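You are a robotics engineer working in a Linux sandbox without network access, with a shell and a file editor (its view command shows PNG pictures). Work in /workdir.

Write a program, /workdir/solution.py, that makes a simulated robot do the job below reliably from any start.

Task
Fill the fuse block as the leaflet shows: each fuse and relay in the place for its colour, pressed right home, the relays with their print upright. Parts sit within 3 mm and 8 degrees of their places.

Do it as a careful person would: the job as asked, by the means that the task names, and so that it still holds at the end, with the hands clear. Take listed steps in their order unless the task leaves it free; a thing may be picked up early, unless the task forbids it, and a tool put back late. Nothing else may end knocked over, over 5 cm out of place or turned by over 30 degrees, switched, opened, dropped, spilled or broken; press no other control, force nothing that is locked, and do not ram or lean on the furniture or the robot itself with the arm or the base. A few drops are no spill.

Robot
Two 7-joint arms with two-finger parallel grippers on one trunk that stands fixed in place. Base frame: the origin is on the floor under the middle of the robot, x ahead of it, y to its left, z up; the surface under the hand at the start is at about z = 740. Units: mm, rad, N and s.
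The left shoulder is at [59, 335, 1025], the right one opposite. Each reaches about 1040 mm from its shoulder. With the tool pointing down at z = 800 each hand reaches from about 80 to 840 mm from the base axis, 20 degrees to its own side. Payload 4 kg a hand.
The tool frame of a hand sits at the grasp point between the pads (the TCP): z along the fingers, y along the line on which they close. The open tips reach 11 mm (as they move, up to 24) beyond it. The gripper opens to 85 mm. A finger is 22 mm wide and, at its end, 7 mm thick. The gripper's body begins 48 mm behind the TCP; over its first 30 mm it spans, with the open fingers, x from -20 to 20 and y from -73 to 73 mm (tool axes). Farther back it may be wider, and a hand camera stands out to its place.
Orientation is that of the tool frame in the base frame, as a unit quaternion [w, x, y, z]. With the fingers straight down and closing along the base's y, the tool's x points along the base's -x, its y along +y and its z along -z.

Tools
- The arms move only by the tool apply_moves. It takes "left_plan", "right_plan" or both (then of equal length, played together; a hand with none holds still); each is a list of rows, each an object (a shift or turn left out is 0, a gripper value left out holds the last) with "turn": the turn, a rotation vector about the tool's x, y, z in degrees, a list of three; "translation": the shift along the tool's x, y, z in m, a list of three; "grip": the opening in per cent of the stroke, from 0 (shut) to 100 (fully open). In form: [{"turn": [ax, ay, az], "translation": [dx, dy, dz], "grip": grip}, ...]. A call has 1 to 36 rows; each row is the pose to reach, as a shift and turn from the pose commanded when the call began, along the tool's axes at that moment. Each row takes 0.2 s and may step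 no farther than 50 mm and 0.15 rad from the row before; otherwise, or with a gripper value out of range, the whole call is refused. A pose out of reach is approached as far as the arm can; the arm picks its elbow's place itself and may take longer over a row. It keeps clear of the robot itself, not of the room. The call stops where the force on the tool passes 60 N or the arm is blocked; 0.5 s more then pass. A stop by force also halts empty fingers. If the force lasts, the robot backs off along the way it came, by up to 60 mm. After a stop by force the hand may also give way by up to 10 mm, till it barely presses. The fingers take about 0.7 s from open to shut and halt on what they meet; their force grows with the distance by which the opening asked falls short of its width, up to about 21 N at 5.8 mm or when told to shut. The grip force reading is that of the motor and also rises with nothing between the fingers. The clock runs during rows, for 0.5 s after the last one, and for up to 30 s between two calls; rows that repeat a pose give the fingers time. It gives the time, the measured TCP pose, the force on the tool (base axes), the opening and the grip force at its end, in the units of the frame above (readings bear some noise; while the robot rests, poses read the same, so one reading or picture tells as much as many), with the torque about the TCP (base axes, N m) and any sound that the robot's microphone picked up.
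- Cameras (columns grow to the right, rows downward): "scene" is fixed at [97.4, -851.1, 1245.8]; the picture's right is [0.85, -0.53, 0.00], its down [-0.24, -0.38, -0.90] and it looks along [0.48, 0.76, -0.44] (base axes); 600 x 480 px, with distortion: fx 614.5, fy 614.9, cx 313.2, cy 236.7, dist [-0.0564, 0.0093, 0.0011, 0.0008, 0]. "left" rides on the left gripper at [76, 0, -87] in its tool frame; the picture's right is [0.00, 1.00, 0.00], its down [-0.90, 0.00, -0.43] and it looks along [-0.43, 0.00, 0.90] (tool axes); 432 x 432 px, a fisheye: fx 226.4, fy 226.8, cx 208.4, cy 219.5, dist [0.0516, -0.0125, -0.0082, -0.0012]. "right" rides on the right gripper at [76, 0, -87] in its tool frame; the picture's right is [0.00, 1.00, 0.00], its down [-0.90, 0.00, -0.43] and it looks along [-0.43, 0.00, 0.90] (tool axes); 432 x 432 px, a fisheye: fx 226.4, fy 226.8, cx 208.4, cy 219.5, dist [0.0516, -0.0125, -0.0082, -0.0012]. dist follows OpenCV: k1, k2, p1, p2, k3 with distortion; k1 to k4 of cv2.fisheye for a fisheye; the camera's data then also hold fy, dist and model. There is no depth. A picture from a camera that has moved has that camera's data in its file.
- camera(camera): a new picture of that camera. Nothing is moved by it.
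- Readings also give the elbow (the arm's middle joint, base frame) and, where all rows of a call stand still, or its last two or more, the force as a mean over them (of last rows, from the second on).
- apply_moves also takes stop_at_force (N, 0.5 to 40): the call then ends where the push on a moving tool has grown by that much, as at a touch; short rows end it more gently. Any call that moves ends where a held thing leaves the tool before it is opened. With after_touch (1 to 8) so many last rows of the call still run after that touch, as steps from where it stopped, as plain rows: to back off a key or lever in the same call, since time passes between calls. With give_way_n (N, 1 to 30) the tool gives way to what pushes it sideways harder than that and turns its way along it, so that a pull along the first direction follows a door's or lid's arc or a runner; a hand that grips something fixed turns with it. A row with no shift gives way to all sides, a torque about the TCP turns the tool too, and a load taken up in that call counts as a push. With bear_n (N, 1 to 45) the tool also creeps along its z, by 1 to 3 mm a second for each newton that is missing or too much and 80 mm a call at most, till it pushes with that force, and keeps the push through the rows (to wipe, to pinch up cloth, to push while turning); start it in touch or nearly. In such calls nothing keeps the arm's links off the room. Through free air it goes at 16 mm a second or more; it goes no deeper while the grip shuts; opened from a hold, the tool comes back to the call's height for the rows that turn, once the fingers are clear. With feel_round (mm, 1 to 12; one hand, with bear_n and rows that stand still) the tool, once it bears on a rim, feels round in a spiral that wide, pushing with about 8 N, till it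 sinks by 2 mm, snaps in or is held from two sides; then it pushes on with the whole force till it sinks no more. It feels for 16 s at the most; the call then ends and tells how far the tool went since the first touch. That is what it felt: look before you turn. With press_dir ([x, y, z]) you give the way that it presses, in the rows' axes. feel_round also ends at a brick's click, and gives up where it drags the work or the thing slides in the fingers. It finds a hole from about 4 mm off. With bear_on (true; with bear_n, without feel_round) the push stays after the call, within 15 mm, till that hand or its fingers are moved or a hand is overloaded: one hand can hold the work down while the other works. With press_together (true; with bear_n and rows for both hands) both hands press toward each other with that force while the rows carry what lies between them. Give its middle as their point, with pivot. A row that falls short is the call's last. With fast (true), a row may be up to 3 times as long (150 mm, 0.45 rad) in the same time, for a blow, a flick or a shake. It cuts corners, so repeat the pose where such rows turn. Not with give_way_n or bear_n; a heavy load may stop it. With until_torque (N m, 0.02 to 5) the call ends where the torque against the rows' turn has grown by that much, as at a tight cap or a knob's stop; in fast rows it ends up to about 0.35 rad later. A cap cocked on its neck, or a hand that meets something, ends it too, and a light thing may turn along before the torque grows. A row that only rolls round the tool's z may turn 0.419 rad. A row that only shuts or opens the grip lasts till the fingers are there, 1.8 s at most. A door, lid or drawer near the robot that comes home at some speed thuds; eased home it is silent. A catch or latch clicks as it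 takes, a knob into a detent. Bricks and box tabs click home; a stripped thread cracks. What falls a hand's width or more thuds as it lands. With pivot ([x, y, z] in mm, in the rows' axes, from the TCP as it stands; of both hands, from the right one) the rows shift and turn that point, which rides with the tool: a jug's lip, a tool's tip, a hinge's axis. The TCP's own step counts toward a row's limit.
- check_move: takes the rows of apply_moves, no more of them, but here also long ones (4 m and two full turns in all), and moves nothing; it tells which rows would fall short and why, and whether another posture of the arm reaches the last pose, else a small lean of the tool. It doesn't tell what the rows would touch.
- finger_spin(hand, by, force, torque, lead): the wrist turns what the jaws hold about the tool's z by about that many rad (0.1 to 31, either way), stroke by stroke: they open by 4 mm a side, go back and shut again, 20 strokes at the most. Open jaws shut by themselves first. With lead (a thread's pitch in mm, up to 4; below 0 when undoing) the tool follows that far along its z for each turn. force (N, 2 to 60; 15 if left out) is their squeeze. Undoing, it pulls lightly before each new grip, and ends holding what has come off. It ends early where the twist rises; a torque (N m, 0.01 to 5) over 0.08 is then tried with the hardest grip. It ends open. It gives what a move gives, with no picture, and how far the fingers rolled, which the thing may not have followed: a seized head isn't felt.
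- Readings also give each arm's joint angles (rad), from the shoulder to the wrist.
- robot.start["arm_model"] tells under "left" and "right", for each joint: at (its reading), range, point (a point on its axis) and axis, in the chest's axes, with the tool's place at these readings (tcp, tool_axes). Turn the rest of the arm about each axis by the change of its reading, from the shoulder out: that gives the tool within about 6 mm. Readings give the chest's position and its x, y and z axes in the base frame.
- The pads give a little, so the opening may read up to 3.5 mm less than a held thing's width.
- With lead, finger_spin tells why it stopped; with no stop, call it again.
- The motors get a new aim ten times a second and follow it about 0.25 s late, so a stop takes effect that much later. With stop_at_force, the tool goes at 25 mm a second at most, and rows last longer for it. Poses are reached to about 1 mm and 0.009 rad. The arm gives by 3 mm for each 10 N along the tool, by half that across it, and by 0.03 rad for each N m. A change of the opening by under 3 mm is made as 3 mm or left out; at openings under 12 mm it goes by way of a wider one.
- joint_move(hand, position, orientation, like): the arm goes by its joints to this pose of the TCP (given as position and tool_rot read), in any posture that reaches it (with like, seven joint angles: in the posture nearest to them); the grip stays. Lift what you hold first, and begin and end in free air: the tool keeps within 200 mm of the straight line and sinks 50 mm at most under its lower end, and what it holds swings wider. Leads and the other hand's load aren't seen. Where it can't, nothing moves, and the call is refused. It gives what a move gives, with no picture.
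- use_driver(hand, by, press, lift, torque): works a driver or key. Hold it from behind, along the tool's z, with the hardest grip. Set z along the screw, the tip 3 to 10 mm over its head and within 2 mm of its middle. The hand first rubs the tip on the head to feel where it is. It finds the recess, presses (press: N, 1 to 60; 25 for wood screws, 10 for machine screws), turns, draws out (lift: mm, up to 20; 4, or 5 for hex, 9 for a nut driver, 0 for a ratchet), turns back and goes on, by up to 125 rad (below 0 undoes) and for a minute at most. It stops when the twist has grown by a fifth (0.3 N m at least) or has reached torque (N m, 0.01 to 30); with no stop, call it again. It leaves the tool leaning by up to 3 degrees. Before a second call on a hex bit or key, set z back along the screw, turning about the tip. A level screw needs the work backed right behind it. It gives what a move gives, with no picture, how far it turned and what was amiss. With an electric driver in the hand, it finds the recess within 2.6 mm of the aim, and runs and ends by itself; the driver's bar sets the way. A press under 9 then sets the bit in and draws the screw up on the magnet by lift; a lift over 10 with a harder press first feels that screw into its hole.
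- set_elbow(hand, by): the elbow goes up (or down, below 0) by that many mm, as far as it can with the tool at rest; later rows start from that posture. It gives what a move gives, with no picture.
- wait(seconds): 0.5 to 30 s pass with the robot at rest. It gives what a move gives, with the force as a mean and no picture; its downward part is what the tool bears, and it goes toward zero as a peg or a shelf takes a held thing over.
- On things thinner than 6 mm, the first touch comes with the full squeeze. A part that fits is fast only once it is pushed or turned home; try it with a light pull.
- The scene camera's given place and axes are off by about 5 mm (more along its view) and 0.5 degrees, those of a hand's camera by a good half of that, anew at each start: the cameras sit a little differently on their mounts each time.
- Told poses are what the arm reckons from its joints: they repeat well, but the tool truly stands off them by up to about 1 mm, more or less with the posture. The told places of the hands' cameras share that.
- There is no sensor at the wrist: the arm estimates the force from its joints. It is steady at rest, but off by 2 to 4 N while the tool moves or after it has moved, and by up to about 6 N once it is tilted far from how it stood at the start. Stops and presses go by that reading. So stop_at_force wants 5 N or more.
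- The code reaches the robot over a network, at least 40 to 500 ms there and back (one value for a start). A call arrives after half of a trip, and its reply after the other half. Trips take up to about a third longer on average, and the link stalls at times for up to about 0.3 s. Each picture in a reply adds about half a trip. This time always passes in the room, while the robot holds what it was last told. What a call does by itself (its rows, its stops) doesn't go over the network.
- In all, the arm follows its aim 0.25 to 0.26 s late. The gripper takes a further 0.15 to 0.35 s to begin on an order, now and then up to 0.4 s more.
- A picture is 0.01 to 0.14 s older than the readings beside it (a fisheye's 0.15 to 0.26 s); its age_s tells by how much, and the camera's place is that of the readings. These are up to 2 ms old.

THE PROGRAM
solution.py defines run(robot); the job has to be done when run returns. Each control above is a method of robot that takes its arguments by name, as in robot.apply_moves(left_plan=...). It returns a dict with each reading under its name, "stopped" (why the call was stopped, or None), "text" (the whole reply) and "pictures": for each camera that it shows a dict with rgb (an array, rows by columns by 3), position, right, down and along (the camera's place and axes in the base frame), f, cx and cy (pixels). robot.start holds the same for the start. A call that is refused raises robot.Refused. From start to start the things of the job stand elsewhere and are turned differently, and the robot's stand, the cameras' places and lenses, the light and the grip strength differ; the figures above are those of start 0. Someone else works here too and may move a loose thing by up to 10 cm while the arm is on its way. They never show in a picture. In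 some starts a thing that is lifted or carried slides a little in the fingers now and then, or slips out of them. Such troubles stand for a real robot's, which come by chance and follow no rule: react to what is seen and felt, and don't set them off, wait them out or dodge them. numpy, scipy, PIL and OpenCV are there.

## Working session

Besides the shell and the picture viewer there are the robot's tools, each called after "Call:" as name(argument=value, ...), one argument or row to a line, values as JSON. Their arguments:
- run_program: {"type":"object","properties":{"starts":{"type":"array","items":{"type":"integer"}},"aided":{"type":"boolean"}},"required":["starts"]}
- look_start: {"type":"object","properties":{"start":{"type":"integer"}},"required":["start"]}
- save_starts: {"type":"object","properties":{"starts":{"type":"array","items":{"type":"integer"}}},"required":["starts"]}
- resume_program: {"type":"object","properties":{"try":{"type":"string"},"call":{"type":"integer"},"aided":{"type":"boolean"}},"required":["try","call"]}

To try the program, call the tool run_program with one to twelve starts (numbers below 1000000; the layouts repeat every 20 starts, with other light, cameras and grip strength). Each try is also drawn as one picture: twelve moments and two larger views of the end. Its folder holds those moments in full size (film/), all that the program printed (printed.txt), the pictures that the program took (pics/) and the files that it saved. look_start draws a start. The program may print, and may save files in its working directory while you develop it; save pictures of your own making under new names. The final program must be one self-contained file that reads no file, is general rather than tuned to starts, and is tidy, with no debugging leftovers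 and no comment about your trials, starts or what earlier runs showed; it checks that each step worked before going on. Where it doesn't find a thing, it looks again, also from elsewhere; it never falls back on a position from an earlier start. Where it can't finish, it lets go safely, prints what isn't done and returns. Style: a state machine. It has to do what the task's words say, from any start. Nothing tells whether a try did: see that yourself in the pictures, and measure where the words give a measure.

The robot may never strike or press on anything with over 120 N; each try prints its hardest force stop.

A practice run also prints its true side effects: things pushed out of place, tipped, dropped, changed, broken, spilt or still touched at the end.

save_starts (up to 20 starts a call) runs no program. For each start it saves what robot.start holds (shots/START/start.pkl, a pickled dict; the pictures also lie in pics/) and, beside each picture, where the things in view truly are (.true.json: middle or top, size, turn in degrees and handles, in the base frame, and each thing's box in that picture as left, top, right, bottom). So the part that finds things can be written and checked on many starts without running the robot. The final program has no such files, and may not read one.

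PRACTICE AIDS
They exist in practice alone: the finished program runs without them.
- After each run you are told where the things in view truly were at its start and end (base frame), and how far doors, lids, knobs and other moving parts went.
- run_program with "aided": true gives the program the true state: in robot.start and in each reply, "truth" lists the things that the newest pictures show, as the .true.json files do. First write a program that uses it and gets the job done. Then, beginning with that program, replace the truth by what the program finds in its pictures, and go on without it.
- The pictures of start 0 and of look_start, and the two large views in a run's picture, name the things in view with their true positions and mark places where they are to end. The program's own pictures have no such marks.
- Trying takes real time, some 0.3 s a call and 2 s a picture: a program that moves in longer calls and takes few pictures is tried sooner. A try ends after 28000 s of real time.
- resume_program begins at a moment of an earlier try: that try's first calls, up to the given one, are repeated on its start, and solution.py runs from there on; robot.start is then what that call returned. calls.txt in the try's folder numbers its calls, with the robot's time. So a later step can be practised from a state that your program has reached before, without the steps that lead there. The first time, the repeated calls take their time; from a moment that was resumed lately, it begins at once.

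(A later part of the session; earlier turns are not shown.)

Call:
run_program(
  starts=[0,1,2,3,4,5,6,7,8,9],
)

```text
start 0: the program ran to its end; ended at 96 s after 82 calls; force stops 0; side effects: none; picture: runs/010_start0/film.png
truly, at the start (base frame, mm): orange fuse middle [540.0, 180.0, 765.0], turned 90.0 degrees; yellow fuse middle [440.0, 180.0, 765.0], turned 90.0 degrees; red fuse middle [636.0, 140.0, 744.0], turned -15.0 degrees; green fuse middle [440.0, 252.0, 765.0], turned 90.0 degrees; blue fuse middle [704.0, 238.0, 744.0], turned -7.0 degrees; green fuse middle [550.0, 46.0, 747.0], turned 12.0 degrees; blue fuse middle [494.0, 196.0, 744.0], turned 58.0 degrees; yellow fuse middle [410.0, 21.0, 744.0], turned -35.0 degrees; orange fuse middle [468.0, 44.0, 749.0], turned 117.0 degrees; red fuse middle [685.0, 166.0, 744.0], turned -41.0 degrees; grey relay middle [485.0, -404.0, 754.0], turned 78.0 degrees; white relay middle [368.0, -383.0, 754.0], turned 104.0 degrees; white relay middle [618.0, -419.0, 754.0], turned -148.0 degrees; grey relay middle [532.0, -303.0, 754.0], turned 77.0 degrees; fuse leaflet middle [724.0, -142.0, 873.0], turned -91.0 degrees; fuse stand middle [540.0, 180.0, 750.0], turned -90.0 degrees
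truly, at the end (base frame, mm): orange fuse middle [540.0, 180.0, 765.0], turned 90.0 degrees; yellow fuse middle [440.0, 180.0, 765.0], turned 90.0 degrees; red fuse middle [636.0, 140.0, 744.0], turned -15.0 degrees; green fuse middle [440.0, 252.0, 765.0], turned 90.0 degrees; blue fuse middle [704.0, 238.0, 744.0], turned -7.0 degrees; blue fuse middle [494.0, 196.0, 744.0], turned 58.0 degrees; yellow fuse middle [410.0, 21.0, 744.0], turned -35.0 degrees; orange fuse middle [468.0, 44.0, 749.0], turned 117.0 degrees; red fuse middle [685.0, 166.0, 744.0], turned -41.0 degrees; grey relay middle [485.0, -404.0, 754.0], turned 78.0 degrees; white relay middle [368.0, -383.0, 754.0], turned 104.0 degrees; white relay middle [618.0, -419.0, 754.0], turned -148.0 degrees; grey relay middle [532.0, -303.0, 754.0], turned 77.0 degrees; relay stand middle [440.0, -405.0, 750.0], turned -90.0 degrees; fuse stand middle [440.0, 180.0, 750.0], turned -90.0 degrees; fuse stand middle [540.0, 180.0, 750.0], turned -90.0 degrees
block [ 523.7 -124.7  774. ] 0.0
block [ 529.2 -118.7  774. ] 0.0
block [ 528.8 -118.4  774. ]
True 774.2460712505274
calls 82 real 146 in calls 137 cpu 7 began 06:34:12

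start 1: the program ran to its end; ended at 99 s after 82 calls; force stops 0; side effects: none; picture: runs/010_start1/film.png
truly, at the start (base frame, mm): orange fuse middle [540.0, 280.0, 765.0], turned 90.0 degrees; yellow fuse middle [454.0, 406.0, 744.0], turned 150.0 degrees; red fuse middle [501.0, 180.0, 744.0], turned 111.0 degrees; green fuse middle [522.0, 500.0, 744.0], turned 142.0 degrees; blue fuse middle [637.0, 371.0, 744.0], turned 68.0 degrees; green fuse middle [382.0, 194.0, 744.0], turned 176.0 degrees; blue fuse middle [354.0, 372.0, 744.0], turned -79.0 degrees; yellow fuse middle [380.0, 248.0, 744.0], turned 61.0 degrees; orange fuse middle [375.0, 300.0, 744.0], turned 0.0 degrees; red fuse middle [489.0, 380.0, 744.0], turned 13.0 degrees; grey relay middle [462.0, -316.0, 754.0], turned 20.0 degrees; white relay middle [352.0, -193.0, 754.0], turned -63.0 degrees; white relay middle [614.0, -304.0, 754.0], turned -38.0 degrees; grey relay middle [522.0, -217.0, 754.0], turned -39.0 degrees; relay stand middle [416.0, -251.0, 750.0], turned -61.0 degrees; fuse stand middle [440.0, 280.0, 750.0], turned -90.0 degrees
truly, at the end (base frame, mm): orange fuse middle [540.0, 280.0, 765.0], turned 90.0 degrees; yellow fuse middle [454.0, 406.0, 744.0], turned 150.0 degrees; red fuse middle [501.0, 180.0, 744.0], turned 111.0 degrees; green fuse middle [522.0, 500.0, 744.0], turned 142.0 degrees; blue fuse middle [637.0, 371.0, 744.0], turned 68.0 degrees; green fuse middle [382.0, 194.0, 744.0], turned 176.0 degrees; blue fuse middle [354.0, 372.0, 744.0], turned -79.0 degrees; yellow fuse middle [380.0, 248.0, 744.0], turned 61.0 degrees; orange fuse middle [375.0, 300.0, 744.0], turned 0.0 degrees; red fuse middle [489.0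, 380.0, 744.0], turned 13.0 degrees; grey relay middle [462.0, -316.0, 754.0], turned 20.0 degrees; white relay middle [352.0, -193.0, 754.0], turned -63.0 degrees; white relay middle [614.0, -304.0, 754.0], turned -38.0 degrees; grey relay middle [522.0, -217.0, 754.0], turned -39.0 degrees; fuse stand middle [440.0, 280.0, 750.0], turned -90.0 degrees; relay stand middle [416.0, -251.0, 750.0], turned -61.0 degrees
block [530.8 -20.1 774. ] 0.0
block [529.4 -15.7 774. ] 0.0
block [529.  -15.2 774. ]
True 774.3460712505274
calls 82 real 151 in calls 139 cpu 7 began 06:35:02

start 2: the program ran to its end; ended at 102 s after 82 calls; force stops 0; side effects: none; picture: runs/010_start2/film.png
truly, at the start (base frame, mm): orange fuse middle [550.0, 241.0, 765.0], turned 90.0 degrees; yellow fuse middle [331.0, 346.0, 744.0], turned 114.0 degrees; red fuse middle [550.0, 169.0, 765.0], turned 90.0 degrees; green fuse middle [575.0, 461.0, 744.0], turned -12.0 degrees; blue fuse middle [550.0, 313.0, 765.0], turned 90.0 degrees; green fuse middle [550.0, 205.0, 765.0], turned 90.0 degrees; blue fuse middle [340.0, 435.0, 744.0], turned 163.0 degrees; yellow fuse middle [351.0, 162.0, 744.0], turned 15.0 degrees; orange fuse middle [384.0, 210.0, 744.0], turned -86.0 degrees; red fuse middle [634.0, 329.0, 744.0], turned 163.0 degrees; grey relay middle [397.0, -317.0, 768.0], turned -18.0 degrees; white relay middle [421.0, -185.0, 754.0], turned 139.0 degrees; white relay middle [608.0, -316.0, 754.0], turned -86.0 degrees; grey relay middle [483.0, -191.0, 754.0], turned -136.0 degrees; fuse stand middle [440.0, 280.0, 750.0], turned -90.0 degrees; fuse stand middle [550.0, 241.0, 750.0], turned -90.0 degrees
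truly, at the end (base frame, mm): orange fuse middle [550.0, 241.0, 765.0], turned 90.0 degrees; yellow fuse middle [331.0, 346.0, 744.0], turned 114.0 degrees; red fuse middle [550.0, 169.0, 765.0], turned 90.0 degrees; green fuse middle [575.0, 461.0, 744.0], turned -12.0 degrees; blue fuse middle [550.0, 313.0, 765.0], turned 90.0 degrees; green fuse middle [550.0, 205.0, 765.0], turned 90.0 degrees; blue fuse middle [340.0, 435.0, 744.0], turned 163.0 degrees; yellow fuse middle [351.0, 162.0, 744.0], turned 15.0 degrees; orange fuse middle [384.0, 210.0, 744.0], turned -86.0 degrees; red fuse middle [634.0, 329.0, 744.0], turned 163.0 degrees; grey relay middle [397.0, -317.0, 768.0], turned -18.0 degrees; white relay middle [421.0, -185.0, 754.0], turned 139.0 degrees; white relay middle [608.0, -316.0, 754.0], turned -86.0 degrees; grey relay middle [483.0, -191.0, 754.0], turned -136.0 degrees; relay stand middle [410.0, -342.0, 750.0], turned -69.0 degrees; fuse stand middle [440.0, 280.0, 750.0], turned -90.0 degrees
block [526.7 -20.7 774. ] 0.0
block [529.4 -18.4 774. ] 0.0
block [527.4 -19.3 774. ]
True 773.9460712505274
calls 82 real 161 in calls 147 cpu 7 began 06:34:07

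start 3: the program ran to its end; ended at 115 s after 82 calls; force stops 0; side effects: none; picture: runs/010_start3/film.png
truly, at the start (base frame, mm): orange fuse middle [499.0, 259.0, 744.0], turned 79.0 degrees; yellow fuse middle [359.0, 226.0, 744.0], turned 86.0 degrees; red fuse middle [617.0, 203.0, 744.0], turned -59.0 degrees; green fuse middle [432.0, 384.0, 744.0], turned -12.0 degrees; blue fuse middle [566.0, 364.0, 744.0], turned 56.0 degrees; green fuse middle [566.0, 210.0, 765.0], turned 95.0 degrees; blue fuse middle [370.0, 318.0, 744.0], turned -45.0 degrees; yellow fuse middle [412.0, 32.0, 744.0], turned 131.0 degrees; orange fuse middle [344.0, 89.0, 744.0], turned -93.0 degrees; red fuse middle [508.0, 410.0, 744.0], turned -136.0 degrees; grey relay middle [368.0, -419.0, 754.0], turned 34.0 degrees; white relay middle [364.0, -263.0, 754.0], turned -126.0 degrees; white relay middle [580.0, -468.0, 754.0], turned 146.0 degrees; grey relay middle [510.0, -254.0, 754.0], turned 66.0 degrees; fuse stand middle [440.0, 230.0, 750.0], turned -90.0 degrees; fuse stand middle [563.0, 246.0, 750.0], turned -85.0 degrees
truly, at the end (base frame, mm): orange fuse middle [499.0, 259.0, 744.0], turned 79.0 degrees; yellow fuse middle [359.0, 226.0, 744.0], turned 86.0 degrees; red fuse middle [617.0, 203.0, 744.0], turned -59.0 degrees; green fuse middle [432.0, 384.0, 744.0], turned -12.0 degrees; blue fuse middle [566.0, 364.0, 744.0], turned 56.0 degrees; green fuse middle [566.0, 210.0, 765.0], turned 95.0 degrees; blue fuse middle [370.0, 318.0, 744.0], turned -45.0 degrees; yellow fuse middle [412.0, 32.0, 744.0], turned 131.0 degrees; orange fuse middle [344.0, 89.0, 744.0], turned -93.0 degrees; red fuse middle [508.0,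 410.0, 744.0], turned -136.0 degrees; grey relay middle [368.0, -419.0, 754.0], turned 34.0 degrees; white relay middle [364.0, -263.0, 754.0], turned -126.0 degrees; white relay middle [580.0, -468.0, 754.0], turned 146.0 degrees; grey relay middle [510.0, -254.0, 754.0], turned 66.0 degrees; relay stand middle [440.0, -355.0, 750.0], turned -90.0 degrees; fuse stand middle [440.0, 230.0, 750.0], turned -90.0 degrees
block [529.9 -67.9 774. ] 0.0
block [529.8 -68.4 774. ] 0.0
block [528.3 -68.9 774. ]
True 774.9460712505274
calls 82 real 172 in calls 158 cpu 7 began 06:34:07

start 4: the program ran to its end; ended at 94 s after 82 calls; force stops 0; side effects: none; picture: runs/010_start4/film.png
truly, at the start (base frame, mm): orange fuse middle [590.0, 180.0, 765.0], turned 90.0 degrees; yellow fuse middle [404.0, 145.0, 744.0], turned -58.0 degrees; red fuse middle [551.0, 50.0, 747.0], turned 140.0 degrees; green fuse middle [403.0, 252.0, 744.0], turned 124.0 degrees; blue fuse middle [611.0, 326.0, 744.0], turned 5.0 degrees; green fuse middle [543.0, 140.0, 744.0], turned -102.0 degrees; blue fuse middle [448.0, 183.0, 744.0], turned 82.0 degrees; yellow fuse middle [440.0, -58.0, 744.0], turned -16.0 degrees; orange fuse middle [404.0, 74.0, 744.0], turned -101.0 degrees; red fuse middle [543.0, 183.0, 744.0], turned -171.0 degrees; grey relay middle [444.0, -429.0, 754.0], turned -88.0 degrees; white relay middle [445.0, -302.0, 754.0], turned 146.0 degrees; white relay middle [550.0, -497.0, 754.0], turned 173.0 degrees; grey relay middle [729.0, -413.0, 754.0], turned -167.0 degrees; fuse stand middle [490.0, 180.0, 750.0], turned -90.0 degrees; fuse stand middle [590.0, 180.0, 750.0], turned -90.0 degrees
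truly, at the end (base frame, mm): orange fuse middle [590.0, 180.0, 765.0], turned 90.0 degrees; yellow fuse middle [404.0, 145.0, 744.0], turned -58.0 degrees; red fuse middle [551.0, 50.0, 747.0], turned 140.0 degrees; green fuse middle [403.0, 252.0, 744.0], turned 124.0 degrees; blue fuse middle [611.0, 326.0, 744.0], turned 5.0 degrees; green fuse middle [543.0, 140.0, 744.0], turned -102.0 degrees; blue fuse middle [448.0, 183.0, 744.0], turned 82.0 degrees; yellow fuse middle [440.0, -58.0, 744.0], turned -16.0 degrees; orange fuse middle [404.0, 74.0, 744.0], turned -101.0 degrees; red fuse middle [543.0, 183.0, 744.0], turned -171.0 degrees; grey relay middle [444.0, -429.0, 754.0], turned -88.0 degrees; white relay middle [445.0, -302.0, 754.0], turned 146.0 degrees; white relay middle [550.0, -497.0, 754.0], turned 173.0 degrees; grey relay middle [729.0, -413.0, 754.0], turned -167.0 degrees; relay stand middle [490.0, -405.0, 750.0], turned -90.0 degrees; fuse stand middle [490.0, 180.0, 750.0], turned -90.0 degrees
block [ 582.1 -119.8  774. ] 0.0
block [ 582.8 -118.4  774. ] 0.0
block [ 581.9 -118.5  774. ]
True 774.2460712505274
calls 82 real 153 in calls 141 cpu 7 began 06:34:07

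start 5: the program ran to its end; ended at 93 s after 82 calls; force stops 0; side effects: none; picture: runs/010_start5/film.png
truly, at the start (base frame, mm): orange fuse middle [602.0, 296.0, 744.0], turned 174.0 degrees; yellow fuse middle [308.0, 203.0, 744.0], turned 96.0 degrees; red fuse middle [535.0, 166.0, 744.0], turned 146.0 degrees; green fuse middle [293.0, 347.0, 744.0], turned -115.0 degrees; blue fuse middle [436.0, 353.0, 744.0], turned -154.0 degrees; green fuse middle [590.0, 231.0, 744.0], turned -159.0 degrees; blue fuse middle [376.0, 138.0, 744.0], turned 72.0 degrees; yellow fuse middle [408.0, 170.0, 744.0], turned -15.0 degrees; orange fuse middle [434.0, 230.0, 744.0], turned -178.0 degrees; red fuse middle [646.0, 348.0, 744.0], turned 106.0 degrees; grey relay middle [450.0, -421.0, 754.0], turned 135.0 degrees; white relay middle [315.0, -267.0, 768.0], turned 87.0 degrees; white relay middle [577.0, -302.0, 754.0], turned -73.0 degrees; grey relay middle [505.0, -218.0, 754.0], turned 87.0 degrees; fuse stand middle [490.0, 280.0, 750.0], turned -90.0 degrees; fuse stand middle [390.0, 280.0, 750.0], turned -90.0 degrees
truly, at the end (base frame, mm): orange fuse middle [602.0, 296.0, 744.0], turned 174.0 degrees; yellow fuse middle [308.0, 203.0, 744.0], turned 96.0 degrees; red fuse middle [535.0, 166.0, 744.0], turned 146.0 degrees; green fuse middle [293.0, 347.0, 744.0], turned -115.0 degrees; blue fuse middle [436.0, 353.0, 744.0], turned -154.0 degrees; green fuse middle [590.0, 231.0, 744.0], turned -159.0 degrees; blue fuse middle [376.0, 138.0, 744.0], turned 72.0 degrees; yellow fuse middle [408.0, 170.0, 744.0], turned -15.0 degrees; orange fuse middle [434.0, 230.0, 744.0], turned -178.0 degrees; red fuse middle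 [646.0, 348.0, 744.0], turned 106.0 degrees; grey relay middle [450.0, -421.0, 754.0], turned 135.0 degrees; white relay middle [315.0, -267.0, 768.0], turned 87.0 degrees; white relay middle [577.0, -302.0, 754.0], turned -73.0 degrees; grey relay middle [505.0, -218.0, 754.0], turned 87.0 degrees; relay stand middle [313.0, -299.0, 750.0], turned -93.0 degrees; fuse stand middle [390.0, 280.0, 750.0], turned -90.0 degrees
block [479.6 -19.4 774. ] 0.0
block [479.5 -19.8 774. ] 0.0
block [478.4 -19.9 774. ]
True 774.3460712505274
calls 82 real 143 in calls 133 cpu 7 began 06:35:01

start 6: the program ran to its end; ended at 137 s after 82 calls; force stops 0; side effects: none; picture: runs/010_start6/film.png
truly, at the start (base frame, mm): orange fuse middle [490.0, 280.0, 765.0], turned 90.0 degrees; yellow fuse middle [390.0, 280.0, 765.0], turned 90.0 degrees; red fuse middle [477.0, 153.0, 748.0], turned 90.0 degrees; green fuse middle [347.0, 356.0, 744.0], turned -93.0 degrees; blue fuse middle [659.0, 310.0, 744.0], turned -136.0 degrees; green fuse middle [548.0, 226.0, 744.0], turned -135.0 degrees; blue fuse middle [436.0, 296.0, 744.0], turned -86.0 degrees; yellow fuse middle [311.0, 227.0, 744.0], turned 104.0 degrees; orange fuse middle [340.0, 91.0, 744.0], turned 166.0 degrees; red fuse middle [592.0, 300.0, 744.0], turned -84.0 degrees; grey relay middle [300.0, -204.0, 768.0], turned 57.0 degrees; white relay middle [440.0, -183.0, 754.0], turned 13.0 degrees; white relay middle [584.0, -329.0, 754.0], turned -111.0 degrees; grey relay middle [575.0, -274.0, 754.0], turned 21.0 degrees; relay stand middle [317.0, -177.0, 750.0], turned -123.0 degrees; fuse leaflet middle [680.0, -20.0, 873.0], turned -89.0 degrees
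truly, at the end (base frame, mm): orange fuse middle [490.0, 280.0, 765.0], turned 90.0 degrees; yellow fuse middle [390.0, 280.0, 765.0], turned 90.0 degrees; red fuse middle [477.0, 153.0, 748.0], turned 90.0 degrees; green fuse middle [347.0, 356.0, 744.0], turned -93.0 degrees; blue fuse middle [659.0, 310.0, 744.0], turned -136.0 degrees; green fuse middle [548.0, 226.0, 744.0], turned -135.0 degrees; blue fuse middle [436.0, 296.0, 744.0], turned -86.0 degrees; yellow fuse middle [311.0, 227.0, 744.0], turned 104.0 degrees; orange fuse middle [340.0, 91.0, 744.0], turned 166.0 degrees; red fuse middle [592.0, 300.0, 744.0], turned -84.0 degrees; grey relay middle [300.0, -204.0, 768.0], turned 57.0 degrees; white relay middle [440.0, -183.0, 754.0], turned 13.0 degrees; white relay middle [584.0, -329.0, 754.0], turned -111.0 degrees; grey relay middle [575.0, -274.0, 754.0], turned 21.0 degrees; fuse stand middle [390.0, 280.0, 750.0], turned -90.0 degrees; relay stand middle [490.0, -305.0, 750.0], turned -90.0 degrees
block [480.5 -21.7 774. ] 0.0
block [477.8 -17.7 774. ] 0.0
block [476.9 -17.8 774. ]
True 774.4460712505274
calls 82 real 180 in calls 168 cpu 7 began 06:34:34

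start 7: the program ran to its end; ended at 101 s after 82 calls; force stops 0; side effects: none; picture: runs/010_start7/film.png
truly, at the start (base frame, mm): orange fuse middle [537.0, 373.0, 744.0], turned 128.0 degrees; yellow fuse middle [410.0, 319.0, 744.0], turned -114.0 degrees; red fuse middle [535.0, 309.0, 744.0], turned 178.0 degrees; green fuse middle [489.0, 435.0, 746.0], turned 95.0 degrees; blue fuse middle [695.0, 353.0, 744.0], turned 176.0 degrees; green fuse middle [641.0, 245.0, 744.0], turned 169.0 degrees; blue fuse middle [490.0, 366.0, 765.0], turned 90.0 degrees; yellow fuse middle [422.0, 259.0, 744.0], turned -82.0 degrees; orange fuse middle [471.0, 113.0, 744.0], turned -44.0 degrees; red fuse middle [590.0, 366.0, 765.0], turned 90.0 degrees; grey relay middle [436.0, -297.0, 754.0], turned 34.0 degrees; white relay middle [437.0, -127.0, 754.0], turned 38.0 degrees; white relay middle [569.0, -262.0, 754.0], turned 62.0 degrees; grey relay middle [576.0, -168.0, 754.0], turned -17.0 degrees; fuse stand middle [490.0, 330.0, 750.0], turned -90.0 degrees; fuse stand middle [590.0, 330.0, 750.0], turned -90.0 degrees
truly, at the end (base frame, mm): orange fuse middle [537.0, 373.0, 744.0], turned 128.0 degrees; yellow fuse middle [410.0, 319.0, 744.0], turned -114.0 degrees; red fuse middle [535.0, 309.0, 744.0], turned 178.0 degrees; green fuse middle [489.0, 435.0, 746.0], turned 95.0 degrees; blue fuse middle [695.0, 353.0, 744.0], turned 176.0 degrees; green fuse middle [641.0, 245.0, 744.0], turned 169.0 degrees; blue fuse middle [490.0, 366.0, 765.0], turned 90.0 degrees; yellow fuse middle [422.0, 259.0, 744.0], turned -82.0 degrees; orange fuse middle [471.0, 113.0, 744.0], turned -44.0 degrees; red fuse middle [590.0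, 366.0, 765.0], turned 90.0 degrees; grey relay middle [436.0, -297.0, 754.0], turned 34.0 degrees; white relay middle [437.0, -127.0, 754.0], turned 38.0 degrees; white relay middle [569.0, -262.0, 754.0], turned 62.0 degrees; grey relay middle [576.0, -168.0, 754.0], turned -17.0 degrees; relay stand middle [521.0, -280.0, 750.0], turned -73.0 degrees; fuse stand middle [490.0, 330.0, 750.0], turned -90.0 degrees
block [577.2  30.5 774. ] 0.0
block [577.4  31.8 774. ] 0.0
block [576.2  31.2 774. ]
True 774.2460712505274
calls 82 real 147 in calls 139 cpu 6 began 06:34:32

start 8: the program ran to its end; ended at 110 s after 82 calls; force stops 0; side effects: none; picture: runs/010_start8/film.png
truly, at the start (base frame, mm): orange fuse middle [681.0, 242.0, 744.0], turned -116.0 degrees; yellow fuse middle [400.0, 244.0, 744.0], turned 1.0 degrees; red fuse middle [545.0, 165.0, 744.0], turned -9.0 degrees; green fuse middle [400.0, 330.0, 744.0], turned -72.0 degrees; blue fuse middle [596.0, 323.0, 744.0], turned 165.0 degrees; green fuse middle [590.0, 144.0, 765.0], turned 90.0 degrees; blue fuse middle [471.0, 346.0, 744.0], turned 126.0 degrees; yellow fuse middle [462.0, -3.0, 744.0], turned 31.0 degrees; orange fuse middle [447.0, 150.0, 744.0], turned -95.0 degrees; red fuse middle [533.0, 321.0, 744.0], turned 160.0 degrees; grey relay middle [422.0, -411.0, 754.0], turned 100.0 degrees; white relay middle [520.0, -295.0, 754.0], turned -11.0 degrees; white relay middle [660.0, -467.0, 768.0], turned 121.0 degrees; grey relay middle [654.0, -374.0, 754.0], turned -57.0 degrees; fuse stand middle [490.0, 180.0, 750.0], turned -90.0 degrees; fuse stand middle [590.0, 180.0, 750.0], turned -90.0 degrees
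truly, at the end (base frame, mm): orange fuse middle [681.0, 242.0, 744.0], turned -116.0 degrees; yellow fuse middle [400.0, 244.0, 744.0], turned 1.0 degrees; red fuse middle [545.0, 165.0, 744.0], turned -9.0 degrees; green fuse middle [400.0, 330.0, 744.0], turned -72.0 degrees; blue fuse middle [596.0, 323.0, 744.0], turned 165.0 degrees; green fuse middle [590.0, 144.0, 765.0], turned 90.0 degrees; blue fuse middle [471.0, 346.0, 744.0], turned 126.0 degrees; yellow fuse middle [462.0, -3.0, 744.0], turned 31.0 degrees; orange fuse middle [447.0, 150.0, 744.0], turned -95.0 degrees; red fuse middle [533.0, 321.0, 744.0], turned 160.0 degrees; grey relay middle [422.0, -411.0, 754.0], turned 100.0 degrees; white relay middle [520.0, -295.0, 754.0], turned -11.0 degrees; white relay middle [660.0, -467.0, 768.0], turned 121.0 degrees; grey relay middle [654.0, -374.0, 754.0], turned -57.0 degrees; relay stand middle [490.0, -405.0, 750.0], turned -90.0 degrees; fuse stand middle [490.0, 180.0, 750.0], turned -90.0 degrees
block [ 572.6 -118.5  774. ] 0.0
block [ 579.  -120.5  774. ] 0.0
block [ 576.6 -120.7  774. ]
True 773.8460712505274
calls 82 real 157 in calls 147 cpu 7 began 06:34:40

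start 9: the program ran to its end; ended at 103 s after 82 calls; force stops 0; side effects: none; picture: runs/010_start9/film.png
truly, at the start (base frame, mm): orange fuse middle [625.0, 320.0, 765.0], turned 96.0 degrees; yellow fuse middle [447.0, 262.0, 744.0], turned 81.0 degrees; red fuse middle [701.0, 327.0, 744.0], turned -74.0 degrees; green fuse middle [458.0, 305.0, 744.0], turned -117.0 degrees; blue fuse middle [633.0, 520.0, 744.0], turned -177.0 degrees; green fuse middle [629.0, 284.0, 765.0], turned 96.0 degrees; blue fuse middle [444.0, 376.0, 744.0], turned -74.0 degrees; yellow fuse middle [448.0, 104.0, 744.0], turned 49.0 degrees; orange fuse middle [541.0, 301.0, 765.0], turned 92.0 degrees; red fuse middle [631.0, 449.0, 744.0], turned 90.0 degrees; grey relay middle [579.0, -347.0, 754.0], turned 65.0 degrees; white relay middle [436.0, -99.0, 754.0], turned -150.0 degrees; white relay middle [670.0, -264.0, 768.0], turned -33.0 degrees; grey relay middle [653.0, -145.0, 757.0], turned 15.0 degrees; relay stand middle [500.0, -133.0, 750.0], turned -71.0 degrees; fuse stand middle [540.0, 337.0, 750.0], turned -88.0 degrees
truly, at the end (base frame, mm): orange fuse middle [625.0, 320.0, 765.0], turned 96.0 degrees; yellow fuse middle [447.0, 262.0, 744.0], turned 81.0 degrees; red fuse middle [701.0, 327.0, 744.0], turned -74.0 degrees; green fuse middle [458.0, 305.0, 744.0], turned -117.0 degrees; blue fuse middle [633.0, 520.0, 744.0], turned -177.0 degrees; green fuse middle [629.0, 284.0, 765.0], turned 96.0 degrees; blue fuse middle [444.0, 376.0, 744.0], turned -74.0 degrees; yellow fuse middle [448.0, 104.0, 744.0], turned 49.0 degrees; orange fuse middle [541.0, 301.0, 765.0], turned 92.0 degrees; red fuse middle [631.0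, 449.0, 744.0], turned 90.0 degrees; grey relay middle [579.0, -347.0, 754.0], turned 65.0 degrees; white relay middle [436.0, -99.0, 754.0], turned -150.0 degrees; white relay middle [670.0, -264.0, 768.0], turned -33.0 degrees; grey relay middle [653.0, -145.0, 757.0], turned 15.0 degrees; fuse stand middle [540.0, 337.0, 750.0], turned -88.0 degrees; fuse stand middle [625.0, 320.0, 750.0], turned -84.0 degrees
block [623.2  29.4 774. ] 0.0
block [631.4  32.6 774. ] 0.0
block [630.6  32.6 774. ]
True 774.6460712505274
calls 82 real 151 in calls 142 cpu 7 began 06:34:36
```

Call:
run_program(
  starts=[10,11,12,13,14,15,16,17,18,19],
  aided=true,
)

```text
start 10: the program ran to its end; ended at 94 s after 82 calls; force stops 0; side effects: none; picture: runs/011_start10/film.png
truly, at the start (base frame, mm): orange fuse middle [534.0, 165.0, 744.0], turned 75.0 degrees; yellow fuse middle [439.0, 257.0, 765.0], turned 101.0 degrees; red fuse middle [662.0, 120.0, 744.0], turned 43.0 degrees; green fuse middle [518.0, 324.0, 744.0], turned 83.0 degrees; blue fuse middle [747.0, 243.0, 744.0], turned -178.0 degrees; green fuse middle [692.0, 176.0, 744.0], turned 153.0 degrees; blue fuse middle [432.0, 293.0, 765.0], turned 101.0 degrees; yellow fuse middle [437.0, 13.0, 744.0], turned -40.0 degrees; orange fuse middle [438.0, 104.0, 744.0], turned 91.0 degrees; red fuse middle [590.0, 266.0, 765.0], turned 90.0 degrees; grey relay middle [428.0, -445.0, 754.0], turned -39.0 degrees; white relay middle [449.0, -245.0, 768.0], turned 81.0 degrees; white relay middle [644.0, -397.0, 754.0], turned -169.0 degrees; grey relay middle [580.0, -319.0, 754.0], turned -167.0 degrees; fuse leaflet middle [784.0, -70.0, 873.0], turned -90.0 degrees; relay stand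 middle [444.0, -277.0, 750.0], turned -99.0 degrees
truly, at the end (base frame, mm): orange fuse middle [534.0, 165.0, 744.0], turned 75.0 degrees; yellow fuse middle [439.0, 257.0, 765.0], turned 101.0 degrees; green fuse middle [518.0, 324.0, 744.0], turned 83.0 degrees; blue fuse middle [432.0, 293.0, 765.0], turned 101.0 degrees; yellow fuse middle [437.0, 13.0, 744.0], turned -40.0 degrees; orange fuse middle [438.0, 104.0, 744.0], turned 91.0 degrees; red fuse middle [590.0, 266.0, 765.0], turned 90.0 degrees; grey relay middle [428.0, -445.0, 754.0], turned -39.0 degrees; white relay middle [449.0, -245.0, 768.0], turned 81.0 degrees; white relay middle [644.0, -397.0, 754.0], turned -169.0 degrees; grey relay middle [580.0, -319.0, 754.0], turned -167.0 degrees; fuse stand middle [439.0, 257.0, 750.0], turned -79.0 degrees; fuse stand middle [590.0, 230.0, 750.0], turned -90.0 degrees; relay stand middle [444.0, -277.0, 750.0], turned -99.0 degrees; relay stand middle [619.0, -341.0, 750.0], turned -116.0 degrees
block [576.6 -71.5 774. ] 0.0
block [580.6 -72.1 774. ] 0.0
block [579.6 -72.3 774. ]
True 774.2460712505274
calls 82 real 144 in calls 137 cpu 6 began 06:39:23

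start 11: the program ran to its end; ended at 99 s after 82 calls; force stops 0; side effects: none; picture: runs/011_start11/film.png
truly, at the start (base frame, mm): orange fuse middle [540.0, 280.0, 765.0], turned 90.0 degrees; yellow fuse middle [365.0, 314.0, 744.0], turned 51.0 degrees; red fuse middle [498.0, 254.0, 744.0], turned -72.0 degrees; green fuse middle [551.0, 468.0, 744.0], turned 56.0 degrees; blue fuse middle [709.0, 241.0, 744.0], turned 148.0 degrees; green fuse middle [540.0, 244.0, 765.0], turned 90.0 degrees; blue fuse middle [431.0, 419.0, 744.0], turned 65.0 degrees; yellow fuse middle [361.0, 101.0, 744.0], turned -28.0 degrees; orange fuse middle [380.0, 168.0, 744.0], turned -43.0 degrees; red fuse middle [618.0, 427.0, 744.0], turned 100.0 degrees; grey relay middle [341.0, -301.0, 754.0], turned 83.0 degrees; white relay middle [475.0, -191.0, 754.0], turned 88.0 degrees; white relay middle [575.0, -378.0, 754.0], turned -152.0 degrees; grey relay middle [590.0, -212.0, 754.0], turned -105.0 degrees; fuse stand middle [440.0, 280.0, 750.0], turned -90.0 degrees; fuse stand middle [540.0, 280.0, 750.0], turned -90.0 degrees
truly, at the end (base frame, mm): orange fuse middle [540.0, 280.0, 765.0], turned 90.0 degrees; yellow fuse middle [365.0, 314.0, 744.0], turned 51.0 degrees; red fuse middle [498.0, 254.0, 744.0], turned -72.0 degrees; green fuse middle [551.0, 468.0, 744.0], turned 56.0 degrees; green fuse middle [540.0, 244.0, 765.0], turned 90.0 degrees; blue fuse middle [431.0, 419.0, 744.0], turned 65.0 degrees; yellow fuse middle [361.0, 101.0, 744.0], turned -28.0 degrees; orange fuse middle [380.0, 168.0, 744.0], turned -43.0 degrees; red fuse middle [618.0, 427.0, 744.0], turned 100.0 degrees; grey relay middle [341.0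, -301.0, 754.0], turned 83.0 degrees; white relay middle [475.0, -191.0, 754.0], turned 88.0 degrees; white relay middle [575.0, -378.0, 754.0], turned -152.0 degrees; grey relay middle [590.0, -212.0, 754.0], turned -105.0 degrees; fuse stand middle [440.0, 280.0, 750.0], turned -90.0 degrees; relay stand middle [377.0, -259.0, 750.0], turned -71.0 degrees; relay stand middle [546.0, -319.0, 750.0], turned -112.0 degrees
block [526.5 -17.6 774. ] 0.0
block [532.  -18.8 774. ] 0.0
block [530.3 -19.1 774. ]
True 774.5460712505275
calls 82 real 161 in calls 151 cpu 6 began 06:38:22

start 12: the program ran to its end; ended at 103 s after 82 calls; force stops 0; side effects: none; picture: runs/011_start12/film.png
truly, at the start (base frame, mm): orange fuse middle [728.0, 208.0, 744.0], turned -70.0 degrees; yellow fuse middle [399.0, 139.0, 744.0], turned 56.0 degrees; red fuse middle [656.0, 22.0, 744.0], turned 101.0 degrees; green fuse middle [438.0, 222.0, 744.0], turned -28.0 degrees; blue fuse middle [723.0, 305.0, 744.0], turned 123.0 degrees; green fuse middle [708.0, 105.0, 744.0], turned 4.0 degrees; blue fuse middle [540.0, 230.0, 744.0], turned -29.0 degrees; yellow fuse middle [445.0, -18.0, 744.0], turned -140.0 degrees; orange fuse middle [489.0, 102.0, 765.0], turned -98.0 degrees; red fuse middle [651.0, 167.0, 744.0], turned 110.0 degrees; grey relay middle [399.0, -440.0, 754.0], turned -77.0 degrees; white relay middle [480.0, -243.0, 754.0], turned -54.0 degrees; white relay middle [554.0, -537.0, 754.0], turned -78.0 degrees; grey relay middle [638.0, -343.0, 768.0], turned 89.0 degrees; fuse stand middle [490.0, 180.0, 750.0], turned -90.0 degrees; fuse stand middle [590.0, 180.0, 750.0], turned -90.0 degrees
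truly, at the end (base frame, mm): orange fuse middle [728.0, 208.0, 744.0], turned -70.0 degrees; yellow fuse middle [399.0, 139.0, 744.0], turned 56.0 degrees; green fuse middle [438.0, 222.0, 744.0], turned -28.0 degrees; blue fuse middle [723.0, 305.0, 744.0], turned 123.0 degrees; green fuse middle [708.0, 105.0, 744.0], turned 4.0 degrees; blue fuse middle [540.0, 230.0, 744.0], turned -29.0 degrees; yellow fuse middle [445.0, -18.0, 744.0], turned -140.0 degrees; orange fuse middle [489.0, 102.0, 765.0], turned -98.0 degrees; red fuse middle [651.0, 167.0, 744.0], turned 110.0 degrees; grey relay middle [399.0, -440.0, 754.0], turned -77.0 degrees; white relay middle [480.0, -243.0, 754.0], turned -54.0 degrees; white relay middle [554.0, -537.0, 754.0], turned -78.0 degrees; grey relay middle [638.0, -343.0, 768.0], turned 89.0 degrees; fuse stand middle [490.0, 180.0, 750.0], turned -90.0 degrees; fuse stand middle [590.0, 180.0, 750.0], turned -90.0 degrees; relay stand middle [419.0, -298.0, 750.0], turned -111.0 degrees
block [ 577.6 -118.4  774. ] 0.0
block [ 581.5 -114.7  774. ] 0.0
block [ 580.3 -114.7  774. ]
True 774.4460712505274
calls 82 real 163 in calls 152 cpu 7 began 06:38:51

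start 13: the program ran to its end; ended at 120 s after 82 calls; force stops 0; side effects: none; picture: runs/011_start13/film.png
truly, at the start (base frame, mm): orange fuse middle [590.0, 380.0, 765.0], turned 90.0 degrees; yellow fuse middle [419.0, 330.0, 744.0], turned -45.0 degrees; red fuse middle [548.0, 293.0, 744.0], turned -82.0 degrees; green fuse middle [443.0, 460.0, 744.0], turned -40.0 degrees; blue fuse middle [739.0, 424.0, 744.0], turned -58.0 degrees; green fuse middle [649.0, 366.0, 744.0], turned 114.0 degrees; blue fuse middle [392.0, 398.0, 744.0], turned -113.0 degrees; yellow fuse middle [457.0, 239.0, 744.0], turned -161.0 degrees; orange fuse middle [431.0, 379.0, 744.0], turned -149.0 degrees; red fuse middle [526.0, 506.0, 744.0], turned 9.0 degrees; grey relay middle [420.0, -272.0, 754.0], turned -171.0 degrees; white relay middle [443.0, -152.0, 754.0], turned -96.0 degrees; white relay middle [545.0, -194.0, 754.0], turned 90.0 degrees; grey relay middle [534.0, -91.0, 754.0], turned 19.0 degrees; fuse stand middle [490.0, 380.0, 750.0], turned -90.0 degrees; relay stand middle [485.0, -196.0, 750.0], turned -90.0 degrees
truly, at the end (base frame, mm): orange fuse middle [590.0, 380.0, 765.0], turned 90.0 degrees; yellow fuse middle [419.0, 330.0, 744.0], turned -45.0 degrees; red fuse middle [548.0, 293.0, 744.0], turned -82.0 degrees; green fuse middle [443.0, 460.0, 744.0], turned -40.0 degrees; blue fuse middle [739.0, 424.0, 744.0], turned -58.0 degrees; green fuse middle [649.0, 366.0, 744.0], turned 114.0 degrees; blue fuse middle [392.0, 398.0, 744.0], turned -113.0 degrees; yellow fuse middle [457.0, 239.0, 744.0], turned -161.0 degrees; orange fuse middle [431.0, 379.0, 744.0], turned -149.0 degrees; red fuse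 middle [526.0, 506.0, 744.0], turned 9.0 degrees; grey relay middle [420.0, -272.0, 754.0], turned -171.0 degrees; white relay middle [443.0, -152.0, 754.0], turned -96.0 degrees; white relay middle [545.0, -194.0, 754.0], turned 90.0 degrees; grey relay middle [534.0, -91.0, 754.0], turned 19.0 degrees; relay stand middle [485.0, -196.0, 750.0], turned -90.0 degrees; fuse stand middle [490.0, 380.0, 750.0], turned -90.0 degrees
block [576.1  84.5 774. ] 0.0
block [585.   82.4 774. ] 0.0
block [584.   82.3 774. ]
True 774.2460712505274
calls 82 real 176 in calls 166 cpu 6 began 06:38:24

start 14: the program ran to its end; ended at 98 s after 82 calls; force stops 0; side effects: none; picture: runs/011_start14/film.png
truly, at the start (base frame, mm): orange fuse middle [490.0, 380.0, 765.0], turned 90.0 degrees; yellow fuse middle [322.0, 359.0, 744.0], turned 73.0 degrees; red fuse middle [307.0, 118.0, 744.0], turned -68.0 degrees; green fuse middle [390.0, 452.0, 765.0], turned 90.0 degrees; blue fuse middle [540.0, 454.0, 744.0], turned -104.0 degrees; green fuse middle [490.0, 261.0, 747.0], turned 87.0 degrees; blue fuse middle [286.0, 423.0, 744.0], turned -114.0 degrees; yellow fuse middle [300.0, 307.0, 744.0], turned 56.0 degrees; orange fuse middle [335.0, 193.0, 744.0], turned -138.0 degrees; red fuse middle [537.0, 355.0, 744.0], turned -101.0 degrees; grey relay middle [343.0, -232.0, 754.0], turned -124.0 degrees; white relay middle [306.0, -159.0, 754.0], turned 10.0 degrees; white relay middle [459.0, -306.0, 754.0], turned -50.0 degrees; grey relay middle [533.0, -105.0, 758.0], turned 66.0 degrees; relay stand middle [399.0, -177.0, 750.0], turned -94.0 degrees; relay stand middle [504.0, -176.0, 750.0], turned -105.0 degrees
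truly, at the end (base frame, mm): orange fuse middle [490.0, 380.0, 765.0], turned 90.0 degrees; yellow fuse middle [322.0, 359.0, 744.0], turned 73.0 degrees; red fuse middle [307.0, 118.0, 744.0], turned -68.0 degrees; green fuse middle [390.0, 452.0, 765.0], turned 90.0 degrees; blue fuse middle [540.0, 454.0, 744.0], turned -104.0 degrees; green fuse middle [490.0, 261.0, 747.0], turned 87.0 degrees; blue fuse middle [286.0, 423.0, 744.0], turned -114.0 degrees; yellow fuse middle [300.0, 307.0, 744.0], turned 56.0 degrees; orange fuse middle [335.0, 193.0, 744.0], turned -138.0 degrees; red fuse middle [537.0, 355.0, 744.0], turned -101.0 degrees; grey relay middle [343.0, -232.0, 754.0], turned -124.0 degrees; white relay middle [306.0, -159.0, 754.0], turned 10.0 degrees; white relay middle [459.0, -306.0, 754.0], turned -50.0 degrees; grey relay middle [533.0, -105.0, 758.0], turned 66.0 degrees; fuse stand middle [390.0, 380.0, 750.0], turned -90.0 degrees; relay stand middle [399.0, -177.0, 750.0], turned -94.0 degrees
block [478.7  75.5 774. ] 0.0
block [478.8  80.6 774. ] 0.0
block [477.4  80.  774. ]
True 774.2460712505274
calls 82 real 162 in calls 152 cpu 7 began 06:38:24

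start 15: the program ran to its end; ended at 117 s after 82 calls; force stops 0; side effects: none; picture: runs/011_start15/film.png
truly, at the start (base frame, mm): orange fuse middle [446.0, 302.0, 744.0], turned 2.0 degrees; yellow fuse middle [282.0, 309.0, 744.0], turned -103.0 degrees; red fuse middle [453.0, 214.0, 744.0], turned 177.0 degrees; green fuse middle [434.0, 390.0, 744.0], turned -115.0 degrees; blue fuse middle [632.0, 341.0, 744.0], turned 17.0 degrees; green fuse middle [551.0, 255.0, 744.0], turned -81.0 degrees; blue fuse middle [312.0, 387.0, 744.0], turned -102.0 degrees; yellow fuse middle [320.0, 144.0, 744.0], turned 10.0 degrees; orange fuse middle [385.0, 209.0, 744.0], turned -74.0 degrees; red fuse middle [623.0, 282.0, 744.0], turned -92.0 degrees; grey relay middle [442.0, -361.0, 754.0], turned -95.0 degrees; white relay middle [410.0, -183.0, 754.0], turned 21.0 degrees; white relay middle [488.0, -378.0, 754.0], turned -128.0 degrees; grey relay middle [585.0, -272.0, 754.0], turned -31.0 degrees; relay stand middle [344.0, -231.0, 750.0], turned -117.0 degrees; fuse leaflet middle [667.0, 2.0, 873.0], turned -94.0 degrees
truly, at the end (base frame, mm): orange fuse middle [446.0, 302.0, 744.0], turned 2.0 degrees; yellow fuse middle [282.0, 309.0, 744.0], turned -103.0 degrees; red fuse middle [453.0, 214.0, 744.0], turned 177.0 degrees; green fuse middle [434.0, 390.0, 744.0], turned -115.0 degrees; blue fuse middle [632.0, 341.0, 744.0], turned 17.0 degrees; green fuse middle [551.0, 255.0, 744.0], turned -81.0 degrees; blue fuse middle [312.0, 387.0, 744.0], turned -102.0 degrees; yellow fuse middle [320.0, 144.0, 744.0], turned 10.0 degrees; orange fuse middle [385.0, 209.0, 744.0], turned -74.0 degrees; grey relay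 middle [442.0, -361.0, 754.0], turned -95.0 degrees; white relay middle [410.0, -183.0, 754.0], turned 21.0 degrees; white relay middle [488.0, -378.0, 754.0], turned -128.0 degrees; grey relay middle [585.0, -272.0, 754.0], turned -31.0 degrees; fuse stand middle [390.0, 330.0, 750.0], turned -90.0 degrees; relay stand middle [344.0, -231.0, 750.0], turned -117.0 degrees; fuse stand middle [490.0, 330.0, 750.0], turned -90.0 degrees
block [479.4  31.6 774. ] 0.0
block [483.3  27.6 774. ] 0.0
block [482.   27.4 774. ]
True 774.3460712505274
calls 82 real 172 in calls 162 cpu 7 began 06:38:52

start 16: the program ran to its end; ended at 118 s after 82 calls; force stops 0; side effects: none; picture: runs/011_start16/film.png
truly, at the start (base frame, mm): orange fuse middle [610.0, 229.0, 765.0], turned 88.0 degrees; yellow fuse middle [372.0, 260.0, 744.0], turned 172.0 degrees; red fuse middle [455.0, 81.0, 744.0], turned 141.0 degrees; green fuse middle [481.0, 391.0, 744.0], turned 13.0 degrees; blue fuse middle [595.0, 372.0, 744.0], turned 179.0 degrees; green fuse middle [609.0, 193.0, 765.0], turned 88.0 degrees; blue fuse middle [426.0, 321.0, 744.0], turned -5.0 degrees; yellow fuse middle [400.0, 111.0, 744.0], turned -8.0 degrees; orange fuse middle [484.0, 154.0, 765.0], turned 67.0 degrees; red fuse middle [546.0, 278.0, 744.0], turned 12.0 degrees; grey relay middle [501.0, -479.0, 754.0], turned 44.0 degrees; white relay middle [435.0, -338.0, 754.0], turned -133.0 degrees; white relay middle [571.0, -385.0, 768.0], turned 82.0 degrees; grey relay middle [648.0, -340.0, 754.0], turned -160.0 degrees; fuse leaflet middle [772.0, -83.0, 873.0], turned -93.0 degrees; fuse stand middle [483.0, 224.0, 750.0], turned -89.0 degrees
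truly, at the end (base frame, mm): orange fuse middle [610.0, 229.0, 765.0], turned 88.0 degrees; yellow fuse middle [372.0, 260.0, 744.0], turned 172.0 degrees; red fuse middle [455.0, 81.0, 744.0], turned 141.0 degrees; green fuse middle [481.0, 391.0, 744.0], turned 13.0 degrees; blue fuse middle [595.0, 372.0, 744.0], turned 179.0 degrees; green fuse middle [609.0, 193.0, 765.0], turned 88.0 degrees; blue fuse middle [426.0, 321.0, 744.0], turned -5.0 degrees; yellow fuse middle [400.0, 111.0, 744.0], turned -8.0 degrees; orange fuse middle [484.0, 154.0, 765.0], turned 67.0 degrees; red fuse middle [546.0, 278.0, 744.0], turned 12.0 degrees; grey relay middle [501.0, -479.0, 754.0], turned 44.0 degrees; white relay middle [435.0, -338.0, 754.0], turned -133.0 degrees; white relay middle [571.0, -385.0, 768.0], turned 82.0 degrees; grey relay middle [648.0, -340.0, 754.0], turned -160.0 degrees; relay stand middle [490.0, -355.0, 750.0], turned -90.0 degrees; fuse stand middle [483.0, 224.0, 750.0], turned -89.0 degrees
block [581.1 -77.9 774. ] 0.0
block [578.8 -65.7 774. ] 0.0
block [577.8 -65.4 774. ]
True 774.7460712505274
calls 82 real 173 in calls 162 cpu 7 began 06:38:52

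start 17: the program ran to its end; ended at 93 s after 82 calls; force stops 0; side effects: none; picture: runs/011_start17/film.png
truly, at the start (base frame, mm): orange fuse middle [600.0, 259.0, 765.0], turned 85.0 degrees; yellow fuse middle [339.0, 236.0, 744.0], turned -156.0 degrees; red fuse middle [545.0, 103.0, 747.0], turned 45.0 degrees; green fuse middle [471.0, 405.0, 744.0], turned -29.0 degrees; blue fuse middle [547.0, 338.0, 744.0], turned -15.0 degrees; green fuse middle [597.0, 223.0, 765.0], turned 85.0 degrees; blue fuse middle [488.0, 308.0, 744.0], turned 9.0 degrees; yellow fuse middle [357.0, 112.0, 744.0], turned 177.0 degrees; orange fuse middle [429.0, 95.0, 744.0], turned 108.0 degrees; red fuse middle [604.0, 294.0, 765.0], turned 85.0 degrees; grey relay middle [412.0, -474.0, 754.0], turned 121.0 degrees; white relay middle [476.0, -367.0, 754.0], turned -32.0 degrees; white relay middle [589.0, -392.0, 754.0], turned 81.0 degrees; grey relay middle [551.0, -317.0, 754.0], turned -139.0 degrees; fuse stand middle [440.0, 230.0, 750.0], turned -90.0 degrees; fuse leaflet middle [724.0, -68.0, 873.0], turned -88.0 degrees
truly, at the end (base frame, mm): orange fuse middle [600.0, 259.0, 765.0], turned 85.0 degrees; yellow fuse middle [339.0, 236.0, 744.0], turned -156.0 degrees; red fuse middle [545.0, 103.0, 747.0], turned 45.0 degrees; green fuse middle [471.0, 405.0, 744.0], turned -29.0 degrees; blue fuse middle [547.0, 338.0, 744.0], turned -15.0 degrees; green fuse middle [597.0, 223.0, 765.0], turned 85.0 degrees; blue fuse middle [488.0, 308.0, 744.0], turned 9.0 degrees; yellow fuse middle [357.0, 112.0, 744.0], turned 177.0 degrees; orange fuse middle [429.0, 95.0, 744.0], turned 108.0 degrees; red fuse middle [604.0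, 294.0, 765.0], turned 85.0 degrees; grey relay middle [412.0, -474.0, 754.0], turned 121.0 degrees; white relay middle [476.0, -367.0, 754.0], turned -32.0 degrees; white relay middle [589.0, -392.0, 754.0], turned 81.0 degrees; grey relay middle [551.0, -317.0, 754.0], turned -139.0 degrees; relay stand middle [420.0, -369.0, 750.0], turned -123.0 degrees; fuse stand middle [440.0, 230.0, 750.0], turned -90.0 degrees
block [530.  -71.9 774. ] 0.0
block [528.7 -69.7 774. ] 0.0
block [527.5 -69.9 774. ]
True 774.4460712505274
calls 82 real 150 in calls 141 cpu 7 began 06:39:19

start 18: the program ran to its end; ended at 108 s after 82 calls; force stops 0; side effects: none; picture: runs/011_start18/film.png
truly, at the start (base frame, mm): orange fuse middle [499.0, 177.0, 744.0], turned -79.0 degrees; yellow fuse middle [384.0, 177.0, 744.0], turned 41.0 degrees; red fuse middle [381.0, -74.0, 744.0], turned -177.0 degrees; green fuse middle [349.0, 240.0, 744.0], turned 158.0 degrees; blue fuse middle [491.0, 218.0, 744.0], turned -78.0 degrees; green fuse middle [539.0, 181.0, 765.0], turned -83.0 degrees; blue fuse middle [358.0, 295.0, 744.0], turned -161.0 degrees; yellow fuse middle [370.0, -2.0, 744.0], turned -72.0 degrees; orange fuse middle [353.0, 99.0, 744.0], turned 83.0 degrees; red fuse middle [626.0, 235.0, 744.0], turned 101.0 degrees; grey relay middle [383.0, -470.0, 754.0], turned -88.0 degrees; white relay middle [344.0, -318.0, 754.0], turned 144.0 degrees; white relay middle [456.0, -498.0, 754.0], turned 106.0 degrees; grey relay middle [557.0, -322.0, 754.0], turned 103.0 degrees; fuse stand middle [540.0, 180.0, 750.0], turned -90.0 degrees; fuse stand middle [440.0, 180.0, 750.0], turned -90.0 degrees
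truly, at the end (base frame, mm): orange fuse middle [499.0, 177.0, 744.0], turned -79.0 degrees; yellow fuse middle [384.0, 177.0, 744.0], turned 41.0 degrees; red fuse middle [381.0, -74.0, 744.0], turned -177.0 degrees; green fuse middle [349.0, 240.0, 744.0], turned 158.0 degrees; blue fuse middle [491.0, 218.0, 744.0], turned -78.0 degrees; green fuse middle [539.0, 181.0, 765.0], turned -83.0 degrees; blue fuse middle [358.0, 295.0, 744.0], turned -161.0 degrees; yellow fuse middle [370.0, -2.0, 744.0], turned -72.0 degrees; orange fuse middle [353.0, 99.0, 744.0], turned 83.0 degrees; red fuse middle [626.0, 235.0, 744.0], turned 101.0 degrees; grey relay middle [383.0, -470.0, 754.0], turned -88.0 degrees; white relay middle [344.0, -318.0, 754.0], turned 144.0 degrees; white relay middle [456.0, -498.0, 754.0], turned 106.0 degrees; grey relay middle [557.0, -322.0, 754.0], turned 103.0 degrees; relay stand middle [440.0, -405.0, 750.0], turned -90.0 degrees; fuse stand middle [440.0, 180.0, 750.0], turned -90.0 degrees
block [ 525.7 -121.9  774. ] 0.0
block [ 527.  -116.5  774. ] 0.0
block [ 526.1 -116.9  774. ]
True 773.6460712505274
calls 82 real 165 in calls 157 cpu 7 began 06:38:45

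start 19: the program ran to its end; ended at 111 s after 82 calls; force stops 0; side effects: none; picture: runs/011_start19/film.png
truly, at the start (base frame, mm): orange fuse middle [691.0, 346.0, 744.0], turned 127.0 degrees; yellow fuse middle [490.0, 342.0, 744.0], turned 69.0 degrees; red fuse middle [522.0, 267.0, 744.0], turned -22.0 degrees; green fuse middle [421.0, 498.0, 744.0], turned 66.0 degrees; blue fuse middle [540.0, 452.0, 765.0], turned 90.0 degrees; green fuse middle [619.0, 250.0, 744.0], turned -105.0 degrees; blue fuse middle [374.0, 370.0, 744.0], turned 58.0 degrees; yellow fuse middle [328.0, 179.0, 744.0], turned 11.0 degrees; orange fuse middle [423.0, 232.0, 744.0], turned 154.0 degrees; red fuse middle [540.0, 416.0, 765.0], turned 90.0 degrees; grey relay middle [356.0, -196.0, 754.0], turned -99.0 degrees; white relay middle [366.0, -96.0, 754.0], turned 91.0 degrees; white relay middle [523.0, -211.0, 768.0], turned 55.0 degrees; grey relay middle [559.0, -158.0, 768.0], turned 55.0 degrees; fuse stand middle [440.0, 380.0, 750.0], turned -90.0 degrees; fuse stand middle [540.0, 380.0, 750.0], turned -90.0 degrees
truly, at the end (base frame, mm): orange fuse middle [691.0, 346.0, 744.0], turned 127.0 degrees; yellow fuse middle [490.0, 342.0, 744.0], turned 69.0 degrees; red fuse middle [522.0, 267.0, 744.0], turned -22.0 degrees; green fuse middle [421.0, 498.0, 744.0], turned 66.0 degrees; blue fuse middle [540.0, 452.0, 765.0], turned 90.0 degrees; green fuse middle [619.0, 250.0, 744.0], turned -105.0 degrees; blue fuse middle [374.0, 370.0, 744.0], turned 58.0 degrees; yellow fuse middle [328.0, 179.0, 744.0], turned 11.0 degrees; orange fuse middle [423.0, 232.0, 744.0], turned 154.0 degrees; red fuse middle [540.0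, 416.0, 765.0], turned 90.0 degrees; grey relay middle [356.0, -196.0, 754.0], turned -99.0 degrees; white relay middle [366.0, -96.0, 754.0], turned 91.0 degrees; white relay middle [523.0, -211.0, 768.0], turned 55.0 degrees; grey relay middle [559.0, -158.0, 768.0], turned 55.0 degrees; relay stand middle [440.0, -205.0, 750.0], turned -90.0 degrees; fuse stand middle [440.0, 380.0, 750.0], turned -90.0 degrees
block [526.4  81.1 774. ] 0.0
block [530.8  82.8 774. ] 0.0
block [529.4  82.  774. ]
True 774.3460712505274
calls 82 real 173 in calls 161 cpu 7 began 06:38:22
```

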